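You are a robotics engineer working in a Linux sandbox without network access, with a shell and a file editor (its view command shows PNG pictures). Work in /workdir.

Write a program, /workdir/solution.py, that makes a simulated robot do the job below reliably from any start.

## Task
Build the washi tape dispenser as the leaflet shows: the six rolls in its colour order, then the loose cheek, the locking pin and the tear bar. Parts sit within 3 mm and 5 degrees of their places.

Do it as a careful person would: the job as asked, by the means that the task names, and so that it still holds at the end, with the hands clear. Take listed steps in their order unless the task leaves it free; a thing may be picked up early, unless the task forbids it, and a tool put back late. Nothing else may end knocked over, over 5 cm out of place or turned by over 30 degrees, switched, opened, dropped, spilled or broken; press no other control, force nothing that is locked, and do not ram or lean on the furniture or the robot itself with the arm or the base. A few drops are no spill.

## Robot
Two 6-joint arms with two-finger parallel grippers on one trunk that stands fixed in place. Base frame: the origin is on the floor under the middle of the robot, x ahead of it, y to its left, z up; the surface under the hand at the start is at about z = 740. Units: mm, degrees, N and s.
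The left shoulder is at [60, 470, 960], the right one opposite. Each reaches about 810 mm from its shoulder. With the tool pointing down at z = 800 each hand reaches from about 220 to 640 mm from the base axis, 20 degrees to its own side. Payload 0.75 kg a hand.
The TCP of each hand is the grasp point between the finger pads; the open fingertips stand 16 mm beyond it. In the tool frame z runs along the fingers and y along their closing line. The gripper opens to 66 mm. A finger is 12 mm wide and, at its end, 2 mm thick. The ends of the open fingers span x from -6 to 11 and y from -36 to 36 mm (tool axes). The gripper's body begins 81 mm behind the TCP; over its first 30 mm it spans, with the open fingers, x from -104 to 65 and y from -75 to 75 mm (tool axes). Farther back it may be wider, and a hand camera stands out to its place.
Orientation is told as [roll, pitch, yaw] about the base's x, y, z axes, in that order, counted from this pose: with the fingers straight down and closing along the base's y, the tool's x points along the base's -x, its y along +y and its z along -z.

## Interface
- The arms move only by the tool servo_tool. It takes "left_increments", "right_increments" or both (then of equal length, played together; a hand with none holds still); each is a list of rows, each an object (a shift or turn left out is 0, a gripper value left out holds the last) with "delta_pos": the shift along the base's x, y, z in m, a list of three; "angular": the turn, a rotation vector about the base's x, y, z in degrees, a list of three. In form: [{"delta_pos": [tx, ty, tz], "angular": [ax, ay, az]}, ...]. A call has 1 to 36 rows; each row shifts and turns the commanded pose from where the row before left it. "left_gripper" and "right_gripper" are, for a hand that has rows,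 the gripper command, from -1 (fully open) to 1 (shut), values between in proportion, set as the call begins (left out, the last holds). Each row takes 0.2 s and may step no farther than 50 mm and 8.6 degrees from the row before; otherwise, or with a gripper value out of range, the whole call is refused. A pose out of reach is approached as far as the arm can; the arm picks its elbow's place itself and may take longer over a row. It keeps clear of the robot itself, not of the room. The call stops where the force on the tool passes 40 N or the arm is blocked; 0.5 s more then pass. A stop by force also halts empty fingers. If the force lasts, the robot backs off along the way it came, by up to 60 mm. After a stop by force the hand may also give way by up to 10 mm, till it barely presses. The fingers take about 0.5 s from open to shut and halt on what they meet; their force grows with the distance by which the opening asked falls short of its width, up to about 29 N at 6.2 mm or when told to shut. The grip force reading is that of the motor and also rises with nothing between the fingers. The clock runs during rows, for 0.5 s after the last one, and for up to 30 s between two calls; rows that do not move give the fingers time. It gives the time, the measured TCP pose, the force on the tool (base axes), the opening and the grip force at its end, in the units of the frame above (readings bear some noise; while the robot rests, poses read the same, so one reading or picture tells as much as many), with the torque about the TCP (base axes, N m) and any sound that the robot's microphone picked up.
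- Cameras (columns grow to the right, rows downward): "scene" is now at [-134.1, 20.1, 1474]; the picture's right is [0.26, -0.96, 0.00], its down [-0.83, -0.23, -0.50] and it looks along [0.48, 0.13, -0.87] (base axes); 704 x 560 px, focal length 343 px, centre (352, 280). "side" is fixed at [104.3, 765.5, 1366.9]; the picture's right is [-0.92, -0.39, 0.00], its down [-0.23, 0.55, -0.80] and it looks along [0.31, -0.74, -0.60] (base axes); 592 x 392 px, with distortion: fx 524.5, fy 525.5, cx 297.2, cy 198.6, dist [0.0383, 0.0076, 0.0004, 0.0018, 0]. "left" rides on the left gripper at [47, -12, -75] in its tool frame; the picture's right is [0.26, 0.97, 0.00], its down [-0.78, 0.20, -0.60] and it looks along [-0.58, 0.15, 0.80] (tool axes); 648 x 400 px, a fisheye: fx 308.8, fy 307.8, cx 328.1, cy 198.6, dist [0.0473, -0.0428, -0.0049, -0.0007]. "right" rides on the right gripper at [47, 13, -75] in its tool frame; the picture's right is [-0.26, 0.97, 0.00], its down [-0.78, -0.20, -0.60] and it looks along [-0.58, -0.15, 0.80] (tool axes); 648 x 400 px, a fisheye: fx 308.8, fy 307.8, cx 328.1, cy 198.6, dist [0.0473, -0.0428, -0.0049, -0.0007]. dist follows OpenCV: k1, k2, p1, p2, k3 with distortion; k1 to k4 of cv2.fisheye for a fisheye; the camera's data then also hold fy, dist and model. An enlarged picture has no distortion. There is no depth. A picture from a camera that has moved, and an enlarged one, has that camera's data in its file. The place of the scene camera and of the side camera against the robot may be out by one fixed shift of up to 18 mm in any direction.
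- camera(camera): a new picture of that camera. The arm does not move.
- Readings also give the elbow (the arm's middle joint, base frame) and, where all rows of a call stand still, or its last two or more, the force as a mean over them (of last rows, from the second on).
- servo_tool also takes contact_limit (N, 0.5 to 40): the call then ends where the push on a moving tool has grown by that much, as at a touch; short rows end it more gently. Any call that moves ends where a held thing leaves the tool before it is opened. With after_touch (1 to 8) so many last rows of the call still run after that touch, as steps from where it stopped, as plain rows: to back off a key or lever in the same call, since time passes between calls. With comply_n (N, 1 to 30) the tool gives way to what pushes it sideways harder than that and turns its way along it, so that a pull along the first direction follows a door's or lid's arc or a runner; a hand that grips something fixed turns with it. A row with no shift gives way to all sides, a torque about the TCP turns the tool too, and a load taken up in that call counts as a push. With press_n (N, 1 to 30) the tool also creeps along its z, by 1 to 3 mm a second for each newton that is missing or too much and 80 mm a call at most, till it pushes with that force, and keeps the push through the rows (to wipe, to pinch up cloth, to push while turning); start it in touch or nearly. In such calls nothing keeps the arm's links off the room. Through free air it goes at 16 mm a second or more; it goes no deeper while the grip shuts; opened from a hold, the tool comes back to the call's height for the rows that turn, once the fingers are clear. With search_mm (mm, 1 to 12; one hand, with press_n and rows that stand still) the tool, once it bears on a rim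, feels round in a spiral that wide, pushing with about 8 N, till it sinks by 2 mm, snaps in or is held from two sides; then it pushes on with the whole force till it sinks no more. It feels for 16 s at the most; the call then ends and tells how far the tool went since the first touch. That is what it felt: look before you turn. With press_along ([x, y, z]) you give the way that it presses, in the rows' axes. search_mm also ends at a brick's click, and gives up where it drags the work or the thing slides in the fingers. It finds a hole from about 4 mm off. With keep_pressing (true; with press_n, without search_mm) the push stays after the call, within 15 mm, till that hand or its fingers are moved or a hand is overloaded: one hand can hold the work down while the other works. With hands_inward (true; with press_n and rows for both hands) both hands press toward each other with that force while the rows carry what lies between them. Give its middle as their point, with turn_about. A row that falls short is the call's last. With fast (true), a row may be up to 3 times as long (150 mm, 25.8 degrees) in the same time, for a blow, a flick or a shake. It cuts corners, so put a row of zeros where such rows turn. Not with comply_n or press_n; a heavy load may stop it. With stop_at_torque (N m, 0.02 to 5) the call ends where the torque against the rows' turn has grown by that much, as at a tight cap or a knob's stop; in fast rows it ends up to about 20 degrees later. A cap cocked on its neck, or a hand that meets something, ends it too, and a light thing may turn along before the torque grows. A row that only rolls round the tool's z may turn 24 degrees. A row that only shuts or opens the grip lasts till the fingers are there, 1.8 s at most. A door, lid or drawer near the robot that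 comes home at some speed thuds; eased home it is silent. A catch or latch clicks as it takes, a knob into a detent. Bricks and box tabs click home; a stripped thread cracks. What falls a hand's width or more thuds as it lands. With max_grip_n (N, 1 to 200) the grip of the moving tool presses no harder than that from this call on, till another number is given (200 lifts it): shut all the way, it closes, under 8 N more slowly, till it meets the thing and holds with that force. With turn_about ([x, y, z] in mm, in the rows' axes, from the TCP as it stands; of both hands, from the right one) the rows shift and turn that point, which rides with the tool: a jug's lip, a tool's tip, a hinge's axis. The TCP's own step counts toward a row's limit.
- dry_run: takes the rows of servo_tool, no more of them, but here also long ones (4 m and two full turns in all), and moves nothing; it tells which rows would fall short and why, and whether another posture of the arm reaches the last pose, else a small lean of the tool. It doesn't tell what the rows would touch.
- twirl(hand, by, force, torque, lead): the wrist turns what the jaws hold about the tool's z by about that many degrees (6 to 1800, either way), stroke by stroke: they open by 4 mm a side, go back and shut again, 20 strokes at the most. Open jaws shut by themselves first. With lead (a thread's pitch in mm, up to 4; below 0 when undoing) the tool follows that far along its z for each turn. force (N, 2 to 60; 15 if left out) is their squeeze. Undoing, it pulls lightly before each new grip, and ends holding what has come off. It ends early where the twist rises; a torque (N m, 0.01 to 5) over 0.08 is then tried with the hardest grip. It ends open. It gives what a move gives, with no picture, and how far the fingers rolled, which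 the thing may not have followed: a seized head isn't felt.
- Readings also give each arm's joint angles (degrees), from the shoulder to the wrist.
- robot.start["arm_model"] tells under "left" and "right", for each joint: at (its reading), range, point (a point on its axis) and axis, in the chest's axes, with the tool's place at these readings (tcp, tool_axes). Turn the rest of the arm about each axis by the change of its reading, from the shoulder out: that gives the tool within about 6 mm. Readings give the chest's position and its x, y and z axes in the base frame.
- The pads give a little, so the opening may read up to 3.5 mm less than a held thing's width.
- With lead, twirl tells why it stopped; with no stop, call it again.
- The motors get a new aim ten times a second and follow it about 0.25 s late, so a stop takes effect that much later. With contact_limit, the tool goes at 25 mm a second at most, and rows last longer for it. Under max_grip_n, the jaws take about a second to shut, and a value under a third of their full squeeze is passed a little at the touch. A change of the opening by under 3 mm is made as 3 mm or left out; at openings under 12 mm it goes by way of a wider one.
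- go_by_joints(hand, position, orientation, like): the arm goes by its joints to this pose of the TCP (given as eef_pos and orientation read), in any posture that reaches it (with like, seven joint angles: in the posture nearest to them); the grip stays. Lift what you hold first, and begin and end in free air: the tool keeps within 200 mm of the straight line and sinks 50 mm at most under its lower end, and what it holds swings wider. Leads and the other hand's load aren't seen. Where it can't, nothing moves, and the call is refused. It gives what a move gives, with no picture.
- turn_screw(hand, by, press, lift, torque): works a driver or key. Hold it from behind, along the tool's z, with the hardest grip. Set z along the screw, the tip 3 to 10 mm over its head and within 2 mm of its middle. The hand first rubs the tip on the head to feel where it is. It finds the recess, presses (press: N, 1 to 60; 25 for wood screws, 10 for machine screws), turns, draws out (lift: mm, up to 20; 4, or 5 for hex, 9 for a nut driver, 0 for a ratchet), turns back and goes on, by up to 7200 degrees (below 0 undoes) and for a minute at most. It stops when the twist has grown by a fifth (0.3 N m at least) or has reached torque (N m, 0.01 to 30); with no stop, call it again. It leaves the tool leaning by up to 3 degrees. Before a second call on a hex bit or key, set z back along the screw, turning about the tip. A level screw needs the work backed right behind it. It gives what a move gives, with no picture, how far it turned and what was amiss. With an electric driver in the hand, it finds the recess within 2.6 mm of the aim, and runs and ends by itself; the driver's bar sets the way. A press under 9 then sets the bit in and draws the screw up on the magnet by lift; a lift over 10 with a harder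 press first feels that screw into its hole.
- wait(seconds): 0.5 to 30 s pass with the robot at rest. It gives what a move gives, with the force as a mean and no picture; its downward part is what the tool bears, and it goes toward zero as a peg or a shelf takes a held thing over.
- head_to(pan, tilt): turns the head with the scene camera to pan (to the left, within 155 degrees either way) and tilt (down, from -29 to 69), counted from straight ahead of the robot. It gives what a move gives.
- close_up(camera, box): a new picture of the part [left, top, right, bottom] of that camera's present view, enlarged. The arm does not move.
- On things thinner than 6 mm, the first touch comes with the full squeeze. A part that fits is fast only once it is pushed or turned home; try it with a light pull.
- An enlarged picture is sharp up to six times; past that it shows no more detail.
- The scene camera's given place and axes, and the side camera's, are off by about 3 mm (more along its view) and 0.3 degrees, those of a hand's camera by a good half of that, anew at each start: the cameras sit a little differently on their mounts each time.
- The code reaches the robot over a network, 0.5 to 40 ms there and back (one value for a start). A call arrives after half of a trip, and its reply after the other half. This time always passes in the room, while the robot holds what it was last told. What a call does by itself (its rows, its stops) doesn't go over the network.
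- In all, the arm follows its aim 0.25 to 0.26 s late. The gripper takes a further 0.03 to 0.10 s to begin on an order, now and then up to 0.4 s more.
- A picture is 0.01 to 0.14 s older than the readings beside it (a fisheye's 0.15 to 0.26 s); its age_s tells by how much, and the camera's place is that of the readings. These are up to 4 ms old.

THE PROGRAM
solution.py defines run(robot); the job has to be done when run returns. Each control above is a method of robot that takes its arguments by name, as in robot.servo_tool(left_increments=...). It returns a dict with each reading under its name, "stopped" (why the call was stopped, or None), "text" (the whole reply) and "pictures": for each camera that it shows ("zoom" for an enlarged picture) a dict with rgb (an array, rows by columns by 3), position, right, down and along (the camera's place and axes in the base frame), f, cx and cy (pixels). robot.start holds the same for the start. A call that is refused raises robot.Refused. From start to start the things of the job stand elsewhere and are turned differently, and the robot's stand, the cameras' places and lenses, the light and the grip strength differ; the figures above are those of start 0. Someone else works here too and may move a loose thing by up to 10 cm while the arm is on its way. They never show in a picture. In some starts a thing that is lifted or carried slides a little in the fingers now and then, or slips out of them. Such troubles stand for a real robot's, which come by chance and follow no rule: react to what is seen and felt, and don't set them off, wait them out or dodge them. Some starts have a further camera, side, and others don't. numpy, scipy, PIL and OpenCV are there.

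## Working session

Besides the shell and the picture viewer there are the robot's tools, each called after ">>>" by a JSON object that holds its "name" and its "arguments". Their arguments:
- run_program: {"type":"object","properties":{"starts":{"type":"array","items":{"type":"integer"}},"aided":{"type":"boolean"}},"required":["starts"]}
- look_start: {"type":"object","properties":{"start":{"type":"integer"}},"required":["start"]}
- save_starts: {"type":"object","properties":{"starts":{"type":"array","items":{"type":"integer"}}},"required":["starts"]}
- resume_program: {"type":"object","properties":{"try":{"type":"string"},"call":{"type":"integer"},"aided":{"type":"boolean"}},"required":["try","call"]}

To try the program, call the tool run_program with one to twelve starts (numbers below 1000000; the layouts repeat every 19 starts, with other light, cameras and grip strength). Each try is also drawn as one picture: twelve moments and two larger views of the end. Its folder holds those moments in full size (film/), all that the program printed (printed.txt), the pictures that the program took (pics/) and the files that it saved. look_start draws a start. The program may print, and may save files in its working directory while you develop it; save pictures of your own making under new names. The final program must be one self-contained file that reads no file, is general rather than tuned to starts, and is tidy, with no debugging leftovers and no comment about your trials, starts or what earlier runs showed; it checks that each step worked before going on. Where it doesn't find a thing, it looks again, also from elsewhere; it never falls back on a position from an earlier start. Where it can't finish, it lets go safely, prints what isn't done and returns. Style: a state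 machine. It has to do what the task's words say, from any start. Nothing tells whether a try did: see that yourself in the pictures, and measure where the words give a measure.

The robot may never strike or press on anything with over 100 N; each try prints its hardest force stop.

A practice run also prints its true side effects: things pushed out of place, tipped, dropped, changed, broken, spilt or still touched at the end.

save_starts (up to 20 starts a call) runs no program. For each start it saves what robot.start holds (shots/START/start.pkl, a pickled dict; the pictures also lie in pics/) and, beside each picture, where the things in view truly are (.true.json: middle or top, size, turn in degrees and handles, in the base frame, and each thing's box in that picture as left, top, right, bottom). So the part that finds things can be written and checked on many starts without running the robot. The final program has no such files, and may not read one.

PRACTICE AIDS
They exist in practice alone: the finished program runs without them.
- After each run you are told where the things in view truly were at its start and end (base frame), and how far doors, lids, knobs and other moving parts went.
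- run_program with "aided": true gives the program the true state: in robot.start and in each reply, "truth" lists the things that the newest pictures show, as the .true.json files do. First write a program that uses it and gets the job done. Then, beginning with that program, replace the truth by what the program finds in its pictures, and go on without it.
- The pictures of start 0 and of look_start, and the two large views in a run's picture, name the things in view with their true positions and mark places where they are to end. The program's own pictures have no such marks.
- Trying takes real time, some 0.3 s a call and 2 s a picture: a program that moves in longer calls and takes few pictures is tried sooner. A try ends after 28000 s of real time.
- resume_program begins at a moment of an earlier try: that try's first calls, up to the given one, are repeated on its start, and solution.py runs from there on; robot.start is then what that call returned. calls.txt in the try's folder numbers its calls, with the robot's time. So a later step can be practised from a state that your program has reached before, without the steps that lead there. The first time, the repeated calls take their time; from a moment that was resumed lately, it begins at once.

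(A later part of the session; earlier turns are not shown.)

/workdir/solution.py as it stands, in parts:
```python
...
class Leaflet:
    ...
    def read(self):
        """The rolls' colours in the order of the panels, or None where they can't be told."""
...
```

```bash
cd /workdir && cat src/70_job.py
```

```text
# ---------------------------------------------------------------- the hand cameras

def refit(views, things, wanted, free, node, steps, limit, always=False):
    """Fits the wanted things; if the pictures don't bear out the first, also from other starts of one frame."""
    start = {frame: frame.local for frame in free}

    def fitted(local, reaches):
        for frame in free:
            frame.local = start[frame]
        node.local = local
        fit = Fit(views, things, wanted, free, reaches, start)
        return sum(fit.support(thing)[1] for thing in wanted), fit, {frame: frame.local for frame in free}

    tried = [fitted(node.local, (14, 9, 5, 3))]
    if always or tried[0][1].support(wanted[0])[0] < 0.75:
        for frame in free:
            frame.local = start[frame]
        view, starts = views[0], []
        for step in steps:
            node.local = changed(start[node], np.array(step, float))
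            pixels, gain = view.best_shift(things, wanted, limit)
            camera = view.camera.pose
            move = camera[:3, :2] @ pixels * apply(inv(camera), wanted[0].centre)[2] / view.f
            node.put(pose(-move if view.camera.rides_on(node) else move) @ node.pose, node.parent)
            starts.append((gain, node.local))
        tried += [fitted(local, (24, 14, 9, 5, 3)) for _, local in sorted(starts, key=lambda item: -item[0])[:3]]
    _, fit, found = max(tried, key=lambda item: item[0])
    for frame in free:
        frame.local = found[frame]
    return fit


class HandEye:
    """Tells by a hand's camera where the hand is against the things, and how a part lies in it.

    Brass that is seen end on only mirrors what is round it, so a brass part is measured at the stand
    alone, where the head's camera sees it from the side as well.
    """

    FIRM, LOOSE = (0.4, 1, 0.4, 0.05, 0.8, 0.5), (3, 1, 3, 0.3, 6, 1)
    SLIDES = [(x, 0, z, 0, a, 0) for x in (-5, 0, 5) for z in (-5, 0, 7) for a in (-26, -15, -7, 0, 7, 15, 26)]

    def __init__(self, head):
        self.head = head

    def look(self, arm, target=None, anew=False):
        brass = arm.held and arm.held.kind.material == BRASS
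        if brass and not target:
            return
        views, things = [arm.picture()], self.head.known() + arm.fingers
        seats = {thing: thing.local for thing in self.head.known() if thing.parent and thing not in (target, arm.held)}
        if brass:
            self.head.forget()
            views.append(self.head.view_of((arm.held.centre + target.centre) / 2, 115))
        near = [] if not target else [target] + [
            thing for thing in self.head.known() if thing not in (target, arm.held)
            and thing.kind.material != GREY and np.linalg.norm(thing.centre - target.centre) < 150]
        free = {arm.tool: 1.5 * arm.doubt()}
        free.update({thing: thing.slack(0.5 if thing.kind.material == TEAL else 1.5) for thing in near})
        before = {frame: frame.local for frame in free}
        try:
            doubt = self.against(arm, views, things, near, free) if target else None
            if arm.held:
                self.in_hand(arm, views[::-1], things, anew, *((near, free, before) if brass else ([], {}, {})))
            if target:
                arm.seen_at(arm.tool.local, doubt)
        except Trouble:
            seats = before
            raise
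        finally:
            for frame, local in seats.items():
                frame.local = local

    def in_hand(self, arm, views, things, anew, near, free, origins):
        """The part is taken to lie about as last measured, unless a slip explains the pictures clearly better."""
        part, grip = arm.held, arm.grip

        def firm(origin):
            fit = Fit(views, things, [part] + near, {grip: self.FIRM, **free}, origins={grip: origin, **origins})
            return *fit.support(part, 3.0), {frame: frame.local for frame in (grip, *free)}

        best = firm(arm.settled)
        if best[0] < 0.92:
            refit(views, things, [part], {grip: self.LOOSE}, grip, self.SLIDES, 12)
            slipped = firm(grip.local)
            best = max(best, firm(arm.settled), key=lambda found: found[1])
            if slipped[1] > (1.02 * best[1] + 15 if anew else 1.06 * best[1] + 30):
                best, anew = slipped, True
        if best[0] < 0.4:
            grip.local = arm.settled
            raise Trouble(f'the {part.name} is not seen in the {arm.name} hand')
        for frame, local in best[2].items():
            frame.local = local
        if anew:
            arm.settled = grip.local

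    def against(self, arm, views, things, near, free):
        """Fits the hand against the first of the near things and its neighbours; tells how sure that is."""
        target, doubt, before = near[0], arm.doubt(), arm.tool.local
        twists = (0, -4, 4, -8, 8) if doubt[3:].max() > 1.5 else (0,)
        steps = [np.r_[0, 0, 0, arm.tool.pose[:3, 2] * twist] for twist in twists]
        limit = 25 + 5 * doubt[:3].max() + 12 * doubt[3:].max()
        fit = refit(views, things, near, free, arm.tool, steps, limit, doubt[:3].max() > 2.5)

        def surprise(mm, degrees):
            return np.linalg.norm(change(before, arm.tool.local) / (doubt + np.repeat([mm, degrees], 3)))

        agreed, total = np.sum([fit.outline(thing) for thing in near if thing.rides_on(target)], axis=0)
        all_agreed = sum(fit.outline(thing)[0] for thing in near)
        found = agreed > total / 2 - 40 and all_agreed > 150 and surprise(3.0, 1.2) < 5
        if not found or surprise(1.0, 0.3) > 4:
            arm.mistrust()
        if not found:
            raise Trouble(f'the {target.name} is not where it was')
        return fit.doubt[arm.tool]


# ---------------------------------------------------------------- the job

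class Job:
    """The state machine: each state does one step, checks it and returns the next state."""

    HEAD_POSES = ((0, 52), (22, 48), (-22, 48), (0, 62))
    TRIES, TROUBLES = 8, 25

    def __init__(self, robot):
        self.robot = robot
        self.arms = [Arm(robot, 'left'), Arm(robot, 'right')]
        self.stand = Part('stand', stand_kind(), STAND)
        self.rolls = {colour: Part(colour + ' roll', roll_kind(colour), ROLL) for colour in COLOURS}
        self.rest = [Part('cheek', cheek_kind(), CHEEK, CHEEK_PLACE, CHEEK_ROUTE),
                     Part('pin', pin_kind(), PIN, PIN_PLACE, PIN_ROUTE),
                     Part('tear bar', bar_kind(), BAR, BAR_PLACE, BAR_ROUTE)]
        self.holders = [Thing('block', block_kind()), Thing('rest', rest_kind()), Thing('rest', rest_kind())]
        sheet, deck = Thing('leaflet', leaflet_kind()), Thing('deck', deck_kind())
        deck.put(shift(30, 0, 820))
        self.head = Head(robot, [self.stand, *self.rolls.values(), *self.rest, *self.holders, sheet, deck])
        self.leaflet, self.eye = Leaflet(self.head, sheet), HandEye(self.head)
        self.planner = Planner(self.arms, self.head.known, self.head.free_table)
        self.order, self.part, self.plan, self.arm = [], None, None, None
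        self.done, self.tries, self.troubles = set(), Counter(), 0
        self.trail, self.nudging, self.failures = [], False, 0

    def run(self):
        state = self.survey
        while state:
            try:
                state = state()
            except (Trouble, self.robot.Refused) as trouble:
                print(f'{state.__name__}: {trouble}')
                self.troubles += 1
                self.planner.snags += [self.arm.tool.pose] if self.arm else []
                state = self.recover if self.troubles < self.TROUBLES + 3 else self.finish

    # states

    def survey(self):
        """Parks the arms, reads the leaflet and finds everything."""
        self.park()
        for pan, tilt in self.HEAD_POSES:
            self.head.aim(pan, tilt)
            if not self.leaflet.thing.located:
                self.leaflet.find()
            for group in self.groups():
                self.find_loose(group)
                self.head.level()
            colours = self.leaflet.read() if self.leaflet.thing.located else None
            if colours and self.stand.located:
                break
        else:
            print('The stand or the leaflet is not to be found.')
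            return self.finish
        for colour, place, lead in zip(colours, ROLL_PLACES, ROLL_LEADS):
            self.rolls[colour].place, self.rolls[colour].route = place, roll_route(place[0, 3] + lead)
        self.order = [self.rolls[colour] for colour in colours] + self.rest
        return self.choose

    def choose(self):
        """Checks the table and the stand, and picks the first part that isn't in its place."""
        self.inspect()
        self.done = {part for part in self.order if self.seated(part, self.leeway(part))}
        self.part = next((part for part in self.order if part not in self.done), None)
        if self.part is None or self.tries[self.part] >= self.TRIES or self.troubles >= self.TROUBLES:
            return self.finish
        self.tries[self.part] += 1
        if not self.part.located:
            return self.search
        return self.prepare if self.mounted() or self.tries[self.stand] >= 3 else self.draw_near

    def search(self):
        """Looks for a missing part on the stand, then again with the head turned elsewhere, then in any pose."""
        part = self.part
        if not self.find_on_stand(part):
            for pan, tilt in self.HEAD_POSES[1:] + self.HEAD_POSES[:1]:
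                self.head.aim(pan, tilt)
                if not part.located:
                    self.head.find(part)
        if not (part.located or self.head.find(part, leaning=True)):
            raise Trouble(f'the {part.name} is not to be found')
        return self.choose if part.parent else self.prepare

    def draw_near(self):
        """If the empty stand is hard to reach, draws it by its axle to where both arms work on it with ease."""
        stand, spot = self.stand, self.planner.handy_spot(self.stand, self.rest[-1])
        if spot is None:
            return self.prepare
        hold = self.planner.transfer(stand, stand.pose, [Stage(stand.pose), Stage(spot)], self.planner.table).hold
        if hold is None:
            return self.prepare
        self.tries.update({stand: 1, self.part: -1})
        self.arm = arm = hold.arm
        self.grasp(stand, hold)
        grasp = inv(stand.pose) @ arm.tool.pose
        arm.drag(spot @ grasp)
        stand.put(shift(*(arm.tool.pose @ inv(grasp))[:2, 3], TABLE) @ turn(z=yaw_of(spot)))
        self.let_go(hold.openings[2])
        self.park()
        return self.choose

    def prepare(self):
        self.plan = self.planner.plan(self.part, self.stand)
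        if self.plan.hold is None:
            raise Trouble(f'no arm can take the {self.part.name}')
        self.arm, self.nudging = self.plan.hold.arm, self.part.parent is self.stand
        self.part.local = self.part.local @ self.plan.relabel
        return self.pick

    def pick(self):
        arm, part = self.arm, self.part
        self.grasp(part, self.plan.hold)
        seat = arm.tool.pose
        if not self.nudging and not arm.feel(shift(z=part.handling.lift) @ seat, 6, 2.2, 9):
            arm.feel(seat, 6, 2.2)
            raise Trouble(f'the {part.name} does not come free')
        arm.take(part, self.plan.hold.grasp, seat)
        self.failures = 0
        self.check_grip()
        return self.insert if self.nudging else self.carry

    def carry(self):
        """Takes the part to the start of its route. If it has slid far in the fingers, the plan no longer holds."""
        arm, plan = self.arm, self.plan
        arm.travel(self.planner.path(arm, self.tool_for(plan.route[0])))
        self.check_grip()
        self.eye.look(arm, self.stand if plan.anchor is self.stand else None, anew=True)
        slid = (gap(self.present_hold().grasp, plan.hold.grasp) > (7, 10)).any()
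        return self.recover if slid and plan.anchor is self.stand else self.insert

    def insert(self):
        """Leads the part from stage to stage; where it is held up, it goes one stage back."""
        route, k, setbacks = self.plan.route, 1, 0
        self.trail = [(route[0], self.arm.tool.pose)]
        while k < len(route):
            del self.trail[k:]
            if self.bring(route[k]):
                self.trail.append((route[k], self.arm.tool.pose))
                if k == 1 and not self.nudging:
                    self.arm.free_lead = self.arm.lead
                k += 1
            else:
                k, setbacks, self.arm.lead = max(k - 1, 0), setbacks + 1, self.arm.free_lead
                if setbacks > 4:
                    raise Trouble(f'the {self.part.name} does not go in')
        return self.release

    def release(self):
        self.part.put(self.part.pose, self.stand if self.plan.anchor is self.stand else None)
        self.let_go(self.plan.hold.openings[2])
        self.park()
        return self.choose

    def recover(self):
        """After a step that failed: backs the hand out, with the part if it still has it, and parks."""
        arm = self.arm
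        if arm and arm.held and self.gripped():
            if self.nudging or not self.back_out():
                return self.release
        elif arm:
            self.let_go(max(arm.opening + 10, 40) if arm.shut else None)
        self.park()
        return self.resume if arm and arm.held else self.choose if self.order else self.survey

    def resume(self):
        """Plans anew for the part in the hand; after several tries it is set down, to be taken afresh."""
        arm, part = self.arm, self.part
        self.check_grip()
        self.tries[part] += 1
        self.failures += 1
        keep = self.failures % 3 > 0 or part.kind.material == BRASS
        if keep and self.tries[part] < self.TRIES and self.troubles < self.TROUBLES:
            self.inspect()
            self.eye.look(arm, anew=True)
            plan = self.planner.plan(part, self.stand, self.present_hold())
            if plan.hold:
                self.plan = plan
                return self.carry
        plan = self.planner.setting_down(part, self.present_hold())
        if plan.hold is None:
            raise Trouble(f'there is no room to set the {part.name} down')
        self.plan = plan
        arm.travel(self.planner.path(arm, self.tool_for(plan.route[0])))
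        arm.feel(self.tool_for(plan.route[1]), 5)
        return self.release

    def finish(self):
        """Lowers what a hand still holds till it rests, lets go, and tells what isn't done."""
        for arm in self.arms:
            if arm.held:
                with suppress(Trouble, self.robot.Refused):
                    arm.feel(shift(z=TABLE - arm.underside()) @ arm.tool.pose, 5)
                with suppress(Trouble, self.robot.Refused):
                    self.let_go(66)
        missing = [part.name for part in self.order if not self.seated(part, 3.0)] if self.order else ['all parts']
        print('Not in place: ' + ', '.join(missing) if missing else 'The dispenser is built.')

    # steps that the states share

    def park(self):
        for arm in self.arms:
            if gap(arm.tool.pose, arm.home)[0] > 40:
                arm.travel(self.planner.path(arm, arm.home))

    def mounted(self):
        return [part for part in self.order if part.parent is self.stand]

    def groups(self):
        """The things in the order in which they are best found."""
        (cheek, pin, bar), (block, *rests) = self.rest, self.holders
        return [*self.rolls.values(), cheek], [self.stand, block], [pin, bar, *rests]

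    def find_loose(self, things):
        for thing in things:
            if thing.parent is None:
                self.head.find(thing)

    def inspect(self):
        """Measures the stand and the parts on it, then all else.

        A new part is taken to bear on its seat, unless a pose astray explains the picture clearly
        better. If it isn't seen on the stand at all, it counts as loose.
        """
        stand, mounted = self.stand, self.mounted()
        self.head.forget()
        if not self.head.find(stand):
            raise Trouble('the stand is not to be found')
        views, reaches = [self.head.view_of(stand.centre, 115)], (10, 6, 4, 3)
        left_at = {part: part.local for part in mounted if part not in self.done}
        for part in mounted:
            part.local = shift(part.local[0, 3] - part.place[0, 3]) @ part.place
        free = {part: np.multiply(part.handling.play, 1 if part in left_at else 0.25) for part in mounted}
        fit = Fit(views, self.head.known(), [stand] + mounted, {stand: stand.slack(), **free}, reaches)
        for part, (share, length) in [(part, fit.support(part, 2.4)) for part in left_at]:
            seat, part.local = part.local, left_at[part]
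            astray = Fit(views, self.head.known(), [part], {part: part.slack(4)}, reaches).support(part, 2.4)
            if astray[1] > 1.12 * length + 15:
                share = astray[0]
            else:
                part.local = seat
            if share < 0.4:
                part.put(None)
        self.find_loose(thing for group in self.groups() for thing in group if thing is not stand)

    def find_on_stand(self, part):
        """Looks for a part all along its way in."""
        views, first, best = [self.head.view_of(self.stand.centre, 115)], part.route[1].where, (0.6, None)
        for share in np.linspace(0, 1, int(gap(first, part.place)[0] / 4) + 2):
            part.parent, part.local = self.stand, changed(first, change(first, part.place) * share)
            fit = Fit(views, self.head.known(), [part], {part: part.slack(3)}, (10, 6, 4, 3))
            share, length = fit.support(part, 2.4)
            best = max(best, (share * min(length / 120, 1), part.local), key=lambda item: item[0])
        part.parent, part.local = (None, None) if best[1] is None else (self.stand, best[1])
        return part.located

    def leeway(self, part):
        """How far a part may be off before it is set again. One that won't go closer doesn't hold up the rest."""
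        return 4.0 if self.tries[part] > 3 else 2.7 if part in self.done else 2.3

    def seated(self, part, within):
        if part.parent is not self.stand:
            return False
        off = np.linalg.norm(apply(part.local, part.middle) - apply(part.place, part.middle))
        tilt = max((90 - abs(90 - angle(part.local[:3, k], part.place[:3, k])) for k in part.handling.axes), default=0)
        return off < within and tilt < 2 * within

    def grasp(self, part, hold):
        """Comes up to the part, looking twice, and shuts the fingers on it."""
        arm, width = hold.arm, hold.openings[1]
        far, near = (hold.grasp @ shift(z=-back) for back in self.planner.LOOK)
        arm.travel(self.planner.path(arm, part.pose @ far), opening=hold.opening_for(part))
        self.eye.look(arm, part)
        arm.go(part.pose @ near, 2.5)
        self.eye.look(arm, part)
        goal = part.pose @ hold.grasp
        if not arm.feel(goal, 6, tries=5):
            on_table = apply(goal, (0, 0, 15.5))[2] < TABLE + 9 and gap(arm.tool.pose, goal)[0] < 7
            if not on_table:
                raise Trouble(f'the fingers are held up at the {part.name}')
        arm.rest(0, 5)
        if abs(arm.opening - width) > 1.5 + 0.08 * width:
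            raise Trouble(f'the fingers have not got the {part.name}')

    def gripped(self):
        """Whether the part is still held. If it slipped out at the stand, it may have stayed there."""
        arm, part = self.arm, self.part
        if arm.opening > 0.5 * self.plan.hold.openings[1]:
            return True
        if self.plan.anchor is self.stand and (self.nudging or len(self.trail) > 1):
            part.put(part.pose, self.stand)
        else:
            part.put(None)
        arm.held = None
        return False

    def check_grip(self):
        if not self.gripped():
            raise Trouble(f'the {self.part.name} has left the fingers')

    def present_hold(self):
        return replace(self.plan.hold, grasp=inv(self.part.pose) @ self.arm.tool.pose)

    def tool_for(self, stage):
        return self.plan.anchor.pose @ stage.where @ inv(self.part.pose) @ self.arm.tool.pose

    def bring(self, stage):
        """Moves the held part to a stage and looks, till it is there; tells whether it got there."""
        arm, part, anchor = self.arm, self.part, self.plan.anchor
        before, last = (anchor.pose @ s.where for s in self.plan.route[-2:])
        way = unit(last[:3, 3] - before[:3, 3])
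        for slack in (1.0, 1.0, 1.3, 1.7):
            if not arm.reaches(self.tool_for(stage)):
                raise Trouble(f'the {arm.name} arm cannot reach on with the {part.name}')
            free = arm.feel(self.tool_for(stage), stage.stride, 0.6 * min(stage.across, stage.along, 3) + 0.2)
            self.check_grip()
            self.eye.look(arm, anchor if anchor is self.stand else None)
            miss = apply(part.pose, part.handling.keys) - apply(anchor.pose @ stage.where, part.handling.keys)
            along, across = (miss @ way).mean(), np.linalg.norm(np.cross(miss, way), axis=1).max()
            if abs(along) < slack * stage.along and across < slack * stage.across:
                return True
            if along < -stage.along and (not free and slack > 1 or along < -6 and across > 4):
                break
        return False

    def back_out(self):
        """Leads the part back by the stages that it has passed; tells whether nothing held it up."""
        arm, trail = self.arm, self.trail
        self.trail, arm.lead = [], arm.free_lead
        for stage, passed in trail[::-1]:
            goal = self.tool_for(stage)
            if not arm.feel(goal if arm.reaches(goal) else passed, stage.stride, 2.2):
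                return False
        return True

    def let_go(self, opening):
        """Opens the fingers, if an opening is given, and draws them back along themselves."""
        arm, start = self.arm, self.arm.tool.pose
        arm.held, arm.lead, self.arm, self.trail = None, arm.free_lead, None, []
        arm.rest(opening, 4)
        if gap(start, arm.home)[0] > 40:
            arm.feel(start @ shift(z=-21), 7, 2.2)
            arm.go(start @ shift(z=-45), 5)


def run(robot):
    Job(robot).run()
```

```bash
cd /workdir && cat src/50_arm.py build.py
```

```text
# ---------------------------------------------------------------- an arm

DOWN = turn(y=180)
# Sections of a finger in tool axes: z, x from and to, y from and to (counted from the pad).
FINGER = np.array([(15.5, -3, 8, 0, 2.5), (-10, -11, 12.5, 0, 12.5), (-35, -19, 17, 6, 22), (-40, -22, 27, 5, 28),
                   (-70, -22, 24, 6, 28)])
PALM = np.vstack([box_points(centre, half, 0, 18) for centre, half in (
    ((0, 0, -90.5), (35, 75, 20.5)), ((-67, 0, -108), (37, 23, 27)), ((47.5, 0, -82.5), (17.5, 25, 17.5)),
    ((0, 0, -170), (35, 30, 60)))])


def finger_mesh(side):
    sections = [(z, np.array([(a, c), (b, c), (b, d), (a, d)]) * (1, side)) for z, a, b, c, d in FINGER]
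    return Mesh(solid(2, sections, BLACK))


def finger_points():
    points = []
    for z in np.r_[15.5:-20:-3.5, -25:-71:-7.5]:
        a, b, c, d = (np.interp(-z, -FINGER[:, 0], column) for column in FINGER.T[1:])
        points += [(x, y, z) for x in (a, (a + b) / 2, b) for y in (c, d)]
    return np.array(points)


class Arm:
    """One arm with its hand camera.

    The joint readings are off by unknown amounts, which a Kalman filter learns from the hand camera:
    bias holds six joint offsets, a shift, and a six-fold remainder that fades as the hand moves on.
    The joints are soft and stick, so each command leads by their droop, by their play along the way
    they are to go, and by a share of the misses so far.
    """

    UPPER, FOREARM, HAND, STRETCH = (59.55, 0, 300), 300.0, 199.7, 604.0
    LOW, HIGH = np.array([-170, -98, 25, -165, 12, -169]), np.array([170, 68.5, 168, 165, 122, 169])
    STILL = np.array([0.025, 0.025, 0.03, 0.06, 0.06, 0.1])
    PLAY, SLUGGISH = np.array([0.14, 0.84, 0.28, 0.14, 0.15, 0.15]), np.array([0.04, 0.12, 0.3, 0.08, 0.12, 0.06])
    REMAINDER = np.array([1.5, 1.5, 1.5, 0.5, 0.5, 0.5])
    UNKNOWN = np.diag(np.r_[0.8, 1.2, 2.5, 3, 2.5, 3, 7, 7, 2, REMAINDER] ** 2)
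    PAD = finger_points()
    PUSH = 8.0

    def __init__(self, robot, name):
        side = 1 if name == 'left' else -1
        self.robot, self.name = robot, name
        self.shoulder = np.array(robot.start['chest position']) + (60, 470 * side, 0)
        self.signs = np.array([-side, 1, 1, -side, 1, -side])
        self.home = shift(290, 450 * side, 1030) @ DOWN
        self.tool = Node(name, shift())
        self.camera = Node('camera', shift(), self.tool)
        self.fingers = [Node('finger', shift(), self.tool, finger_mesh(s)) for s in (1, -1)]
        self.grip, self.settled, self.held, self.white = Node('grip', shift(), self.tool), shift(), None, None
        self.bias, self.spread, self.shut = np.zeros(15), self.UNKNOWN.copy(), False
        self.note(robot.start)
        self.camera.local = inv(self.frames(self.joints)[-1]) @ camera_pose(robot.start['pictures'][name])
        self.aim = pose(self.frames(self.joints)[-1][:3, 3], DOWN[:3, :3])
        self.lead = self.free_lead = np.r_[self.droop(self.aim)[:3], 0, 0, 0]
        self.learn(self.sensitivity()[:3], np.zeros(3), np.full(3, 9.0))

    # kinematics

    def frames(self, joints):
        """The frame after each joint, and the tool's."""
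        out, t = [], pose(self.shoulder)
        for k, offset in enumerate((0, 0, self.UPPER, (0, 0, self.FOREARM), 0, 0)):
            t = t @ pose(offset, rot((0, joints[k], 0) if k in (1, 2, 4) else (0, 0, joints[k])))
            out.append(t)
        return out + [t @ shift(z=self.HAND)]

    def jacobian(self, joints):
        *frames, tool = self.frames(joints)
        axes = np.array([frame[:3, 1 if k in (1, 2, 4) else 2] for k, frame in enumerate(frames)])
        levers = tool[:3, 3] - np.array(frames)[:, :3, 3]
        return np.hstack([np.radians(np.cross(axes, levers)), axes]).T

    def tool_at(self, joints):
        """Where the tool truly is at these joint readings."""
        return changed(self.frames(joints + self.bias[:6])[-1], self.bias[9:] + np.r_[self.bias[6:9], 0, 0, 0])

    def solve(self, tools):
        """The joint readings that put the tool at these true poses; not a number where none do."""
        tools = np.asarray(tools)
        axes = rot(-self.bias[12:]) @ tools[..., :3, :3]
        wrist = tools[..., :3, 3] - self.bias[6:9] - self.bias[9:12] - self.HAND * axes[..., 2] - self.shoulder
        x, y, z = np.moveaxis(wrist, -1, 0)
        upper, bend = np.hypot(*self.UPPER[::2]), np.arctan2(*self.UPPER[::2])
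        cosine = (x * x + y * y + z * z - upper ** 2 - self.FOREARM ** 2) / (2 * upper * self.FOREARM)
        elbow, waist = np.arccos(np.where(np.abs(cosine) < 1, cosine, np.nan)), np.arctan2(y, x)
        inner = np.arctan2(self.FOREARM * np.sin(elbow), upper + self.FOREARM * np.cos(elbow))
        lift = np.arctan2(np.hypot(x, y), z) - inner
        cw, sw, cp, sp = np.cos(waist), np.sin(waist), np.cos(lift + elbow), np.sin(lift + elbow)
        forearm = np.array([[cw * cp, sw * cp, -sp], [-sw, cw, 0 * cw], [cw * sp, sw * sp, cp]])
        m = np.einsum('ij...,...jk->ik...', forearm, axes)
        joints = [waist, lift - bend, elbow + bend, np.arctan2(m[1, 2], m[0, 2]), np.arccos(np.clip(m[2, 2], -1, 1)),
                  np.arctan2(m[2, 1], -m[2, 0])]
        return np.degrees(np.stack(joints, -1)) - self.bias[:6]

    def spare(self, joints):
        """Degrees left to the nearer limit of each joint."""
        return np.nan_to_num(np.minimum(joints - self.LOW, self.HIGH - joints), nan=-99)

    def reaches(self, tool):
        return self.spare(self.solve(tool)).min() >= -2

    def pads(self, opening):
        """Points on both fingers, in the tool's frame."""
        finger = self.PAD + (0, opening / 2, 0)
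        return np.vstack([finger, finger * (1, -1, 1)])

    def room(self, joints, opening, things):
        """The least clearance of hand and forearm at these joint readings."""
        tool, elbow = self.tool_at(joints), self.frames(joints + self.bias[:6])[2][:3, 3]
        points = np.vstack([apply(tool, np.vstack([self.pads(opening), PALM])),
                            np.linspace(apply(tool, (0, 0, -self.HAND)), elbow, 8)])
        return clearance(points, np.repeat([1.0, 7.0, 50.0], [2 * len(self.PAD), len(PALM), 8]), things)

    def underside(self):
        """The height of the held part's lowest point, or of the room that the fingers need to open."""
        fingers = apply(self.tool.pose, self.pads(self.opening + 16))[:, 2].min() - 4
        return min(apply(self.held.pose, self.held.mesh.points)[:, 2].min(), fingers)

    def in_view(self, tools, points):
        """For each of these tool poses, the share of the points that the camera has in view beyond the fingers."""
        cameras = tools @ self.camera.local
        right, down, along = np.moveaxis((points - cameras[..., None, :3, 3]) @ cameras[..., :3, :3], -1, 0)
        return ((np.abs(right) < 0.9 * along) & (np.abs(down + 0.5 * along) < 0.4 * along)).mean(-1)

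    # what the readings and the camera tell

    def note(self, reply):
        angles = np.delete(reply[self.name + '_joint angles'], 2) * self.signs
        turned = Rotation.from_euler('xyz', reply[self.name + '_orientation'], degrees=True).as_matrix()
        miss = change(self.frames(angles)[-1], pose(reply[self.name + '_eef_pos'], turned) @ DOWN)
        rows = np.vstack([np.eye(6), self.jacobian(angles)])
        self.joints = angles + np.linalg.lstsq(rows, np.r_[np.zeros(6), miss], rcond=None)[0]
        self.opening = reply[self.name + '_gripper_width']
        self.tool.local = self.tool_at(self.joints)
        for finger, side in zip(self.fingers, (1, -1)):
            finger.local = shift(y=side * self.opening / 2)

    def sensitivity(self):
        return np.hstack([self.jacobian(self.joints + self.bias[:6]), np.eye(6, 3), np.eye(6)])

    def doubt(self):
        """How far the tool may be from where it is thought to be."""
        rows = self.sensitivity()
        return np.sqrt(np.diag(rows @ self.spread @ rows.T) + np.repeat([0.7, 0.3], 3) ** 2)

    def learn(self, rows, miss, noise):
        gain = self.spread @ rows.T @ np.linalg.inv(rows @ self.spread @ rows.T + np.diag(noise ** 2))
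        self.bias += gain @ miss
        self.spread -= gain @ rows @ self.spread

    def mistrust(self):
        """What was learned may have come from a thing that had been moved."""
        self.spread += self.UNKNOWN / 3

    def seen_at(self, where, doubt):
        self.learn(self.sensitivity(), change(self.tool_at(self.joints), where), doubt + np.repeat([0.5, 0.15], 3))
        self.bias[9:] += change(self.tool_at(self.joints), where)
        self.tool.local = self.tool_at(self.joints)

    def picture(self):
        """The hand camera's pictures are late, so the arm first comes to rest."""
        time.sleep(0.4)
        picture = self.robot.close_up(camera=self.name, box=[124, 0, 524, 400])['pictures']['zoom']
        self.camera.local = inv(self.frames(self.joints)[-1]) @ camera_pose(picture)
        view = View(picture, self.camera, self.white)
        self.white = view.white
        return view

    # moving

    def droop(self, tool):
        """How the tool hangs below its command and tips out of it."""
        out = (tool[:3, 3] - self.shoulder) * (1, 1, 0)
        return np.r_[0, 0, -0.04 * np.linalg.norm(out), 0.0036 * np.cross((0, 0, 1), out) - 0.74 * tool[:3, 1]]

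    def leading(self, joints):
        """The command that brings the arm to these joint readings, kept within the arm's stretch."""
        tool = self.frames(joints)[-1]
        aim = changed(tool, self.lead - self.droop(tool))
        wrist = apply(aim, (0, 0, -self.HAND)) - self.shoulder
        return pose(wrist * min(self.STRETCH / np.linalg.norm(wrist) - 1, 0)) @ aim

    def command(self, aims, opening=None):
        """Sends the command through these joint positions."""
        rows, grip, before = [], {}, self.tool.local
        for aim in map(self.leading, aims):
            step = change(self.aim, aim)
            count = int(max(gap(self.aim, aim) / (45, 8))) + 1
            rows += [{'delta_pos': (step[:3] / count / 1000).tolist(), 'angular': (step[3:] / count).tolist()}] * count
            self.aim = aim
        if opening is not None:
            self.shut, grip[self.name + '_gripper'] = opening == 0, float(np.clip(1 - opening / 33, -1, 1))
        for first in range(0, len(rows), 36):
            reply = self.robot.servo_tool(**{self.name + '_increments': rows[first:first + 36]}, **grip)
            self.note(reply)
            stop = reply['stopped'] or ('out of reach' if 'out of reach' in reply['text'] else None)
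            if stop:
                self.aim = self.frames(self.joints)[-1] if reply['stopped'] else self.leading(self.joints)
                break
        keep = np.exp(-np.linalg.norm(change(before, self.tool.local) / np.repeat([200, 60], 3)))
        fade = np.r_[np.ones(9), np.full(6, keep)]
        self.bias *= fade
        self.spread = self.spread * np.outer(fade, fade) + np.diag(1 - fade ** 2) * self.UNKNOWN
        self.tool.local = self.tool_at(self.joints)
        if stop:
            raise Trouble(f'the {self.name} arm stopped: {stop}')

    def follow(self, path, gain=0.8, most=8.0, opening=None):
        """Runs through these joint readings, then leads by a share of the miss more, up to most mm."""
        if (self.spare(np.array(path)) < np.minimum(self.spare(self.joints) - 1, -2)).any():
            raise Trouble(f'the {self.name} arm cannot reach there')
        aims, at, way = [], self.joints, np.zeros(6)
        for joints in path:
            step = np.abs(joints - at)
            at, way = np.where(step > self.STILL, joints, at), np.where(step > self.STILL, np.sign(joints - at), way)
            play = self.PLAY + self.SLUGGISH * np.minimum(step, 1)
            play[1] += 0.47 * np.sin(np.radians(joints[1]))
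            aims += [joints + way * play] if aims else [self.joints + way * play, joints + way * play]
        self.command(aims + aims[-1:], opening)
        miss = change(self.frames(self.joints)[-1], self.frames(path[-1])[-1])
        self.lead = self.lead + miss * min(gain, most / (np.linalg.norm(miss[:3]) + 1e-6))

    def travel(self, path, gain=0.8, opening=None):
        """Follows a path through free air, and keeps the lead that the arm needs there."""
        self.follow(path, gain, opening=opening)
        self.free_lead = self.lead

    def straight(self, goal, stride):
        """Poses on the straight way from the tool to the goal."""
        start = self.tool.pose
        count = int(max(gap(start, goal) / (stride, stride / 3))) + 1
        return [changed(start, change(start, goal) * k / count) for k in range(1, count + 1)]

    def go(self, goal, within=1.5):
        """Goes straight to a pose through free air."""
        for _ in range(4):
            self.travel(self.solve(self.straight(goal, 12)), 0.6)
            if (gap(self.tool.pose, goal) < (within, within / 2)).all():
                break

    def feel(self, goal, stride, within=0.9, tries=4):
        """Goes to a pose in short steps, with a few newtons at most. Tells whether nothing held it up."""
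        way = self.straight(goal, stride)
        for where in way:
            lags, lead = [], self.lead
            for _ in range(tries):
                self.follow([self.solve(where)], 0.3, 1.0)
                extra = self.lead - self.free_lead
                self.lead = self.free_lead + extra * min(1, self.PUSH / (np.linalg.norm(extra[:3]) + 1e-6))
                lags.append(change(self.tool.pose, where)[:3])
                if np.linalg.norm(lags[-1]) < (within if where is way[-1] else 2.2):
                    break
            if np.linalg.norm([*lags, np.mean(lags, axis=0)], axis=1).min() > 2.2:
                self.lead = lead
                self.rest()
                return False
        return True

    def drag(self, goal):
        """Draws something heavy to a pose: the command runs ahead till the load follows."""
        way = self.straight(goal, 8)
        for where in way + way[-1:] * 4:
            self.follow([self.solve(where)], 0.5, 4.0)
            if gap(self.tool.pose, goal)[0] < 6 or gap(self.tool.pose, where)[0] > 30:
                break

    def take(self, part, grasp, seat):
        """The part rides between the fingers, which have centred it and set it square when the tool was at seat."""
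        off = change(shift(), inv(seat) @ part.pose @ grasp)
        self.grip.local = self.settled = changed(shift(), off * (1, 0, 1, 0, 1, 0))
        self.held, part.parent, part.local, part.leaning = part, self.grip, inv(grasp), False

    def rest(self, opening=None, rows=2):
        """Takes the lead off the command, so that the arm stays without pressing, and sets the fingers."""
        self.command([self.joints] * rows, opening)


import glob,sys
fs=sorted(glob.glob('/workdir/src/[1-8]*.py'))+(['/workdir/src/90_dev.py'] if 'final' not in sys.argv else [])
s='\n\n\n'.join(open(f).read().strip('\n') for f in fs)+'\n'
compile(s,'solution.py','exec');open('/workdir/solution.py','w').write(s);print(len(s.split('\n')),'lines')
```

```bash
cd /workdir && python3 build.py final && awk 'length>120' solution.py | wc -l && python3 -m pyflakes solution.py 2>&1 | head; python3 - <<'E'
import ast,re
s=open('/workdir/solution.py').read()
t=ast.parse(s)
names=set()
for n in ast.walk(t):
    if isinstance(n,(ast.FunctionDef,ast.ClassDef)): names.add(n.name)
    if isinstance(n,ast.Assign):
        for tg in n.targets:
            for m in ast.walk(tg):
                if isinstance(m,ast.Name) and m.id.isupper(): names.add(m.id)
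print([n for n in names if len(re.findall(r'\b'+n+r'\b',s))<2])
E
cp -r src src_038; cp solution.py solution_038.py
```

```text
1999 lines
0
python3.13: No module named pyflakes
['__lt__']
```

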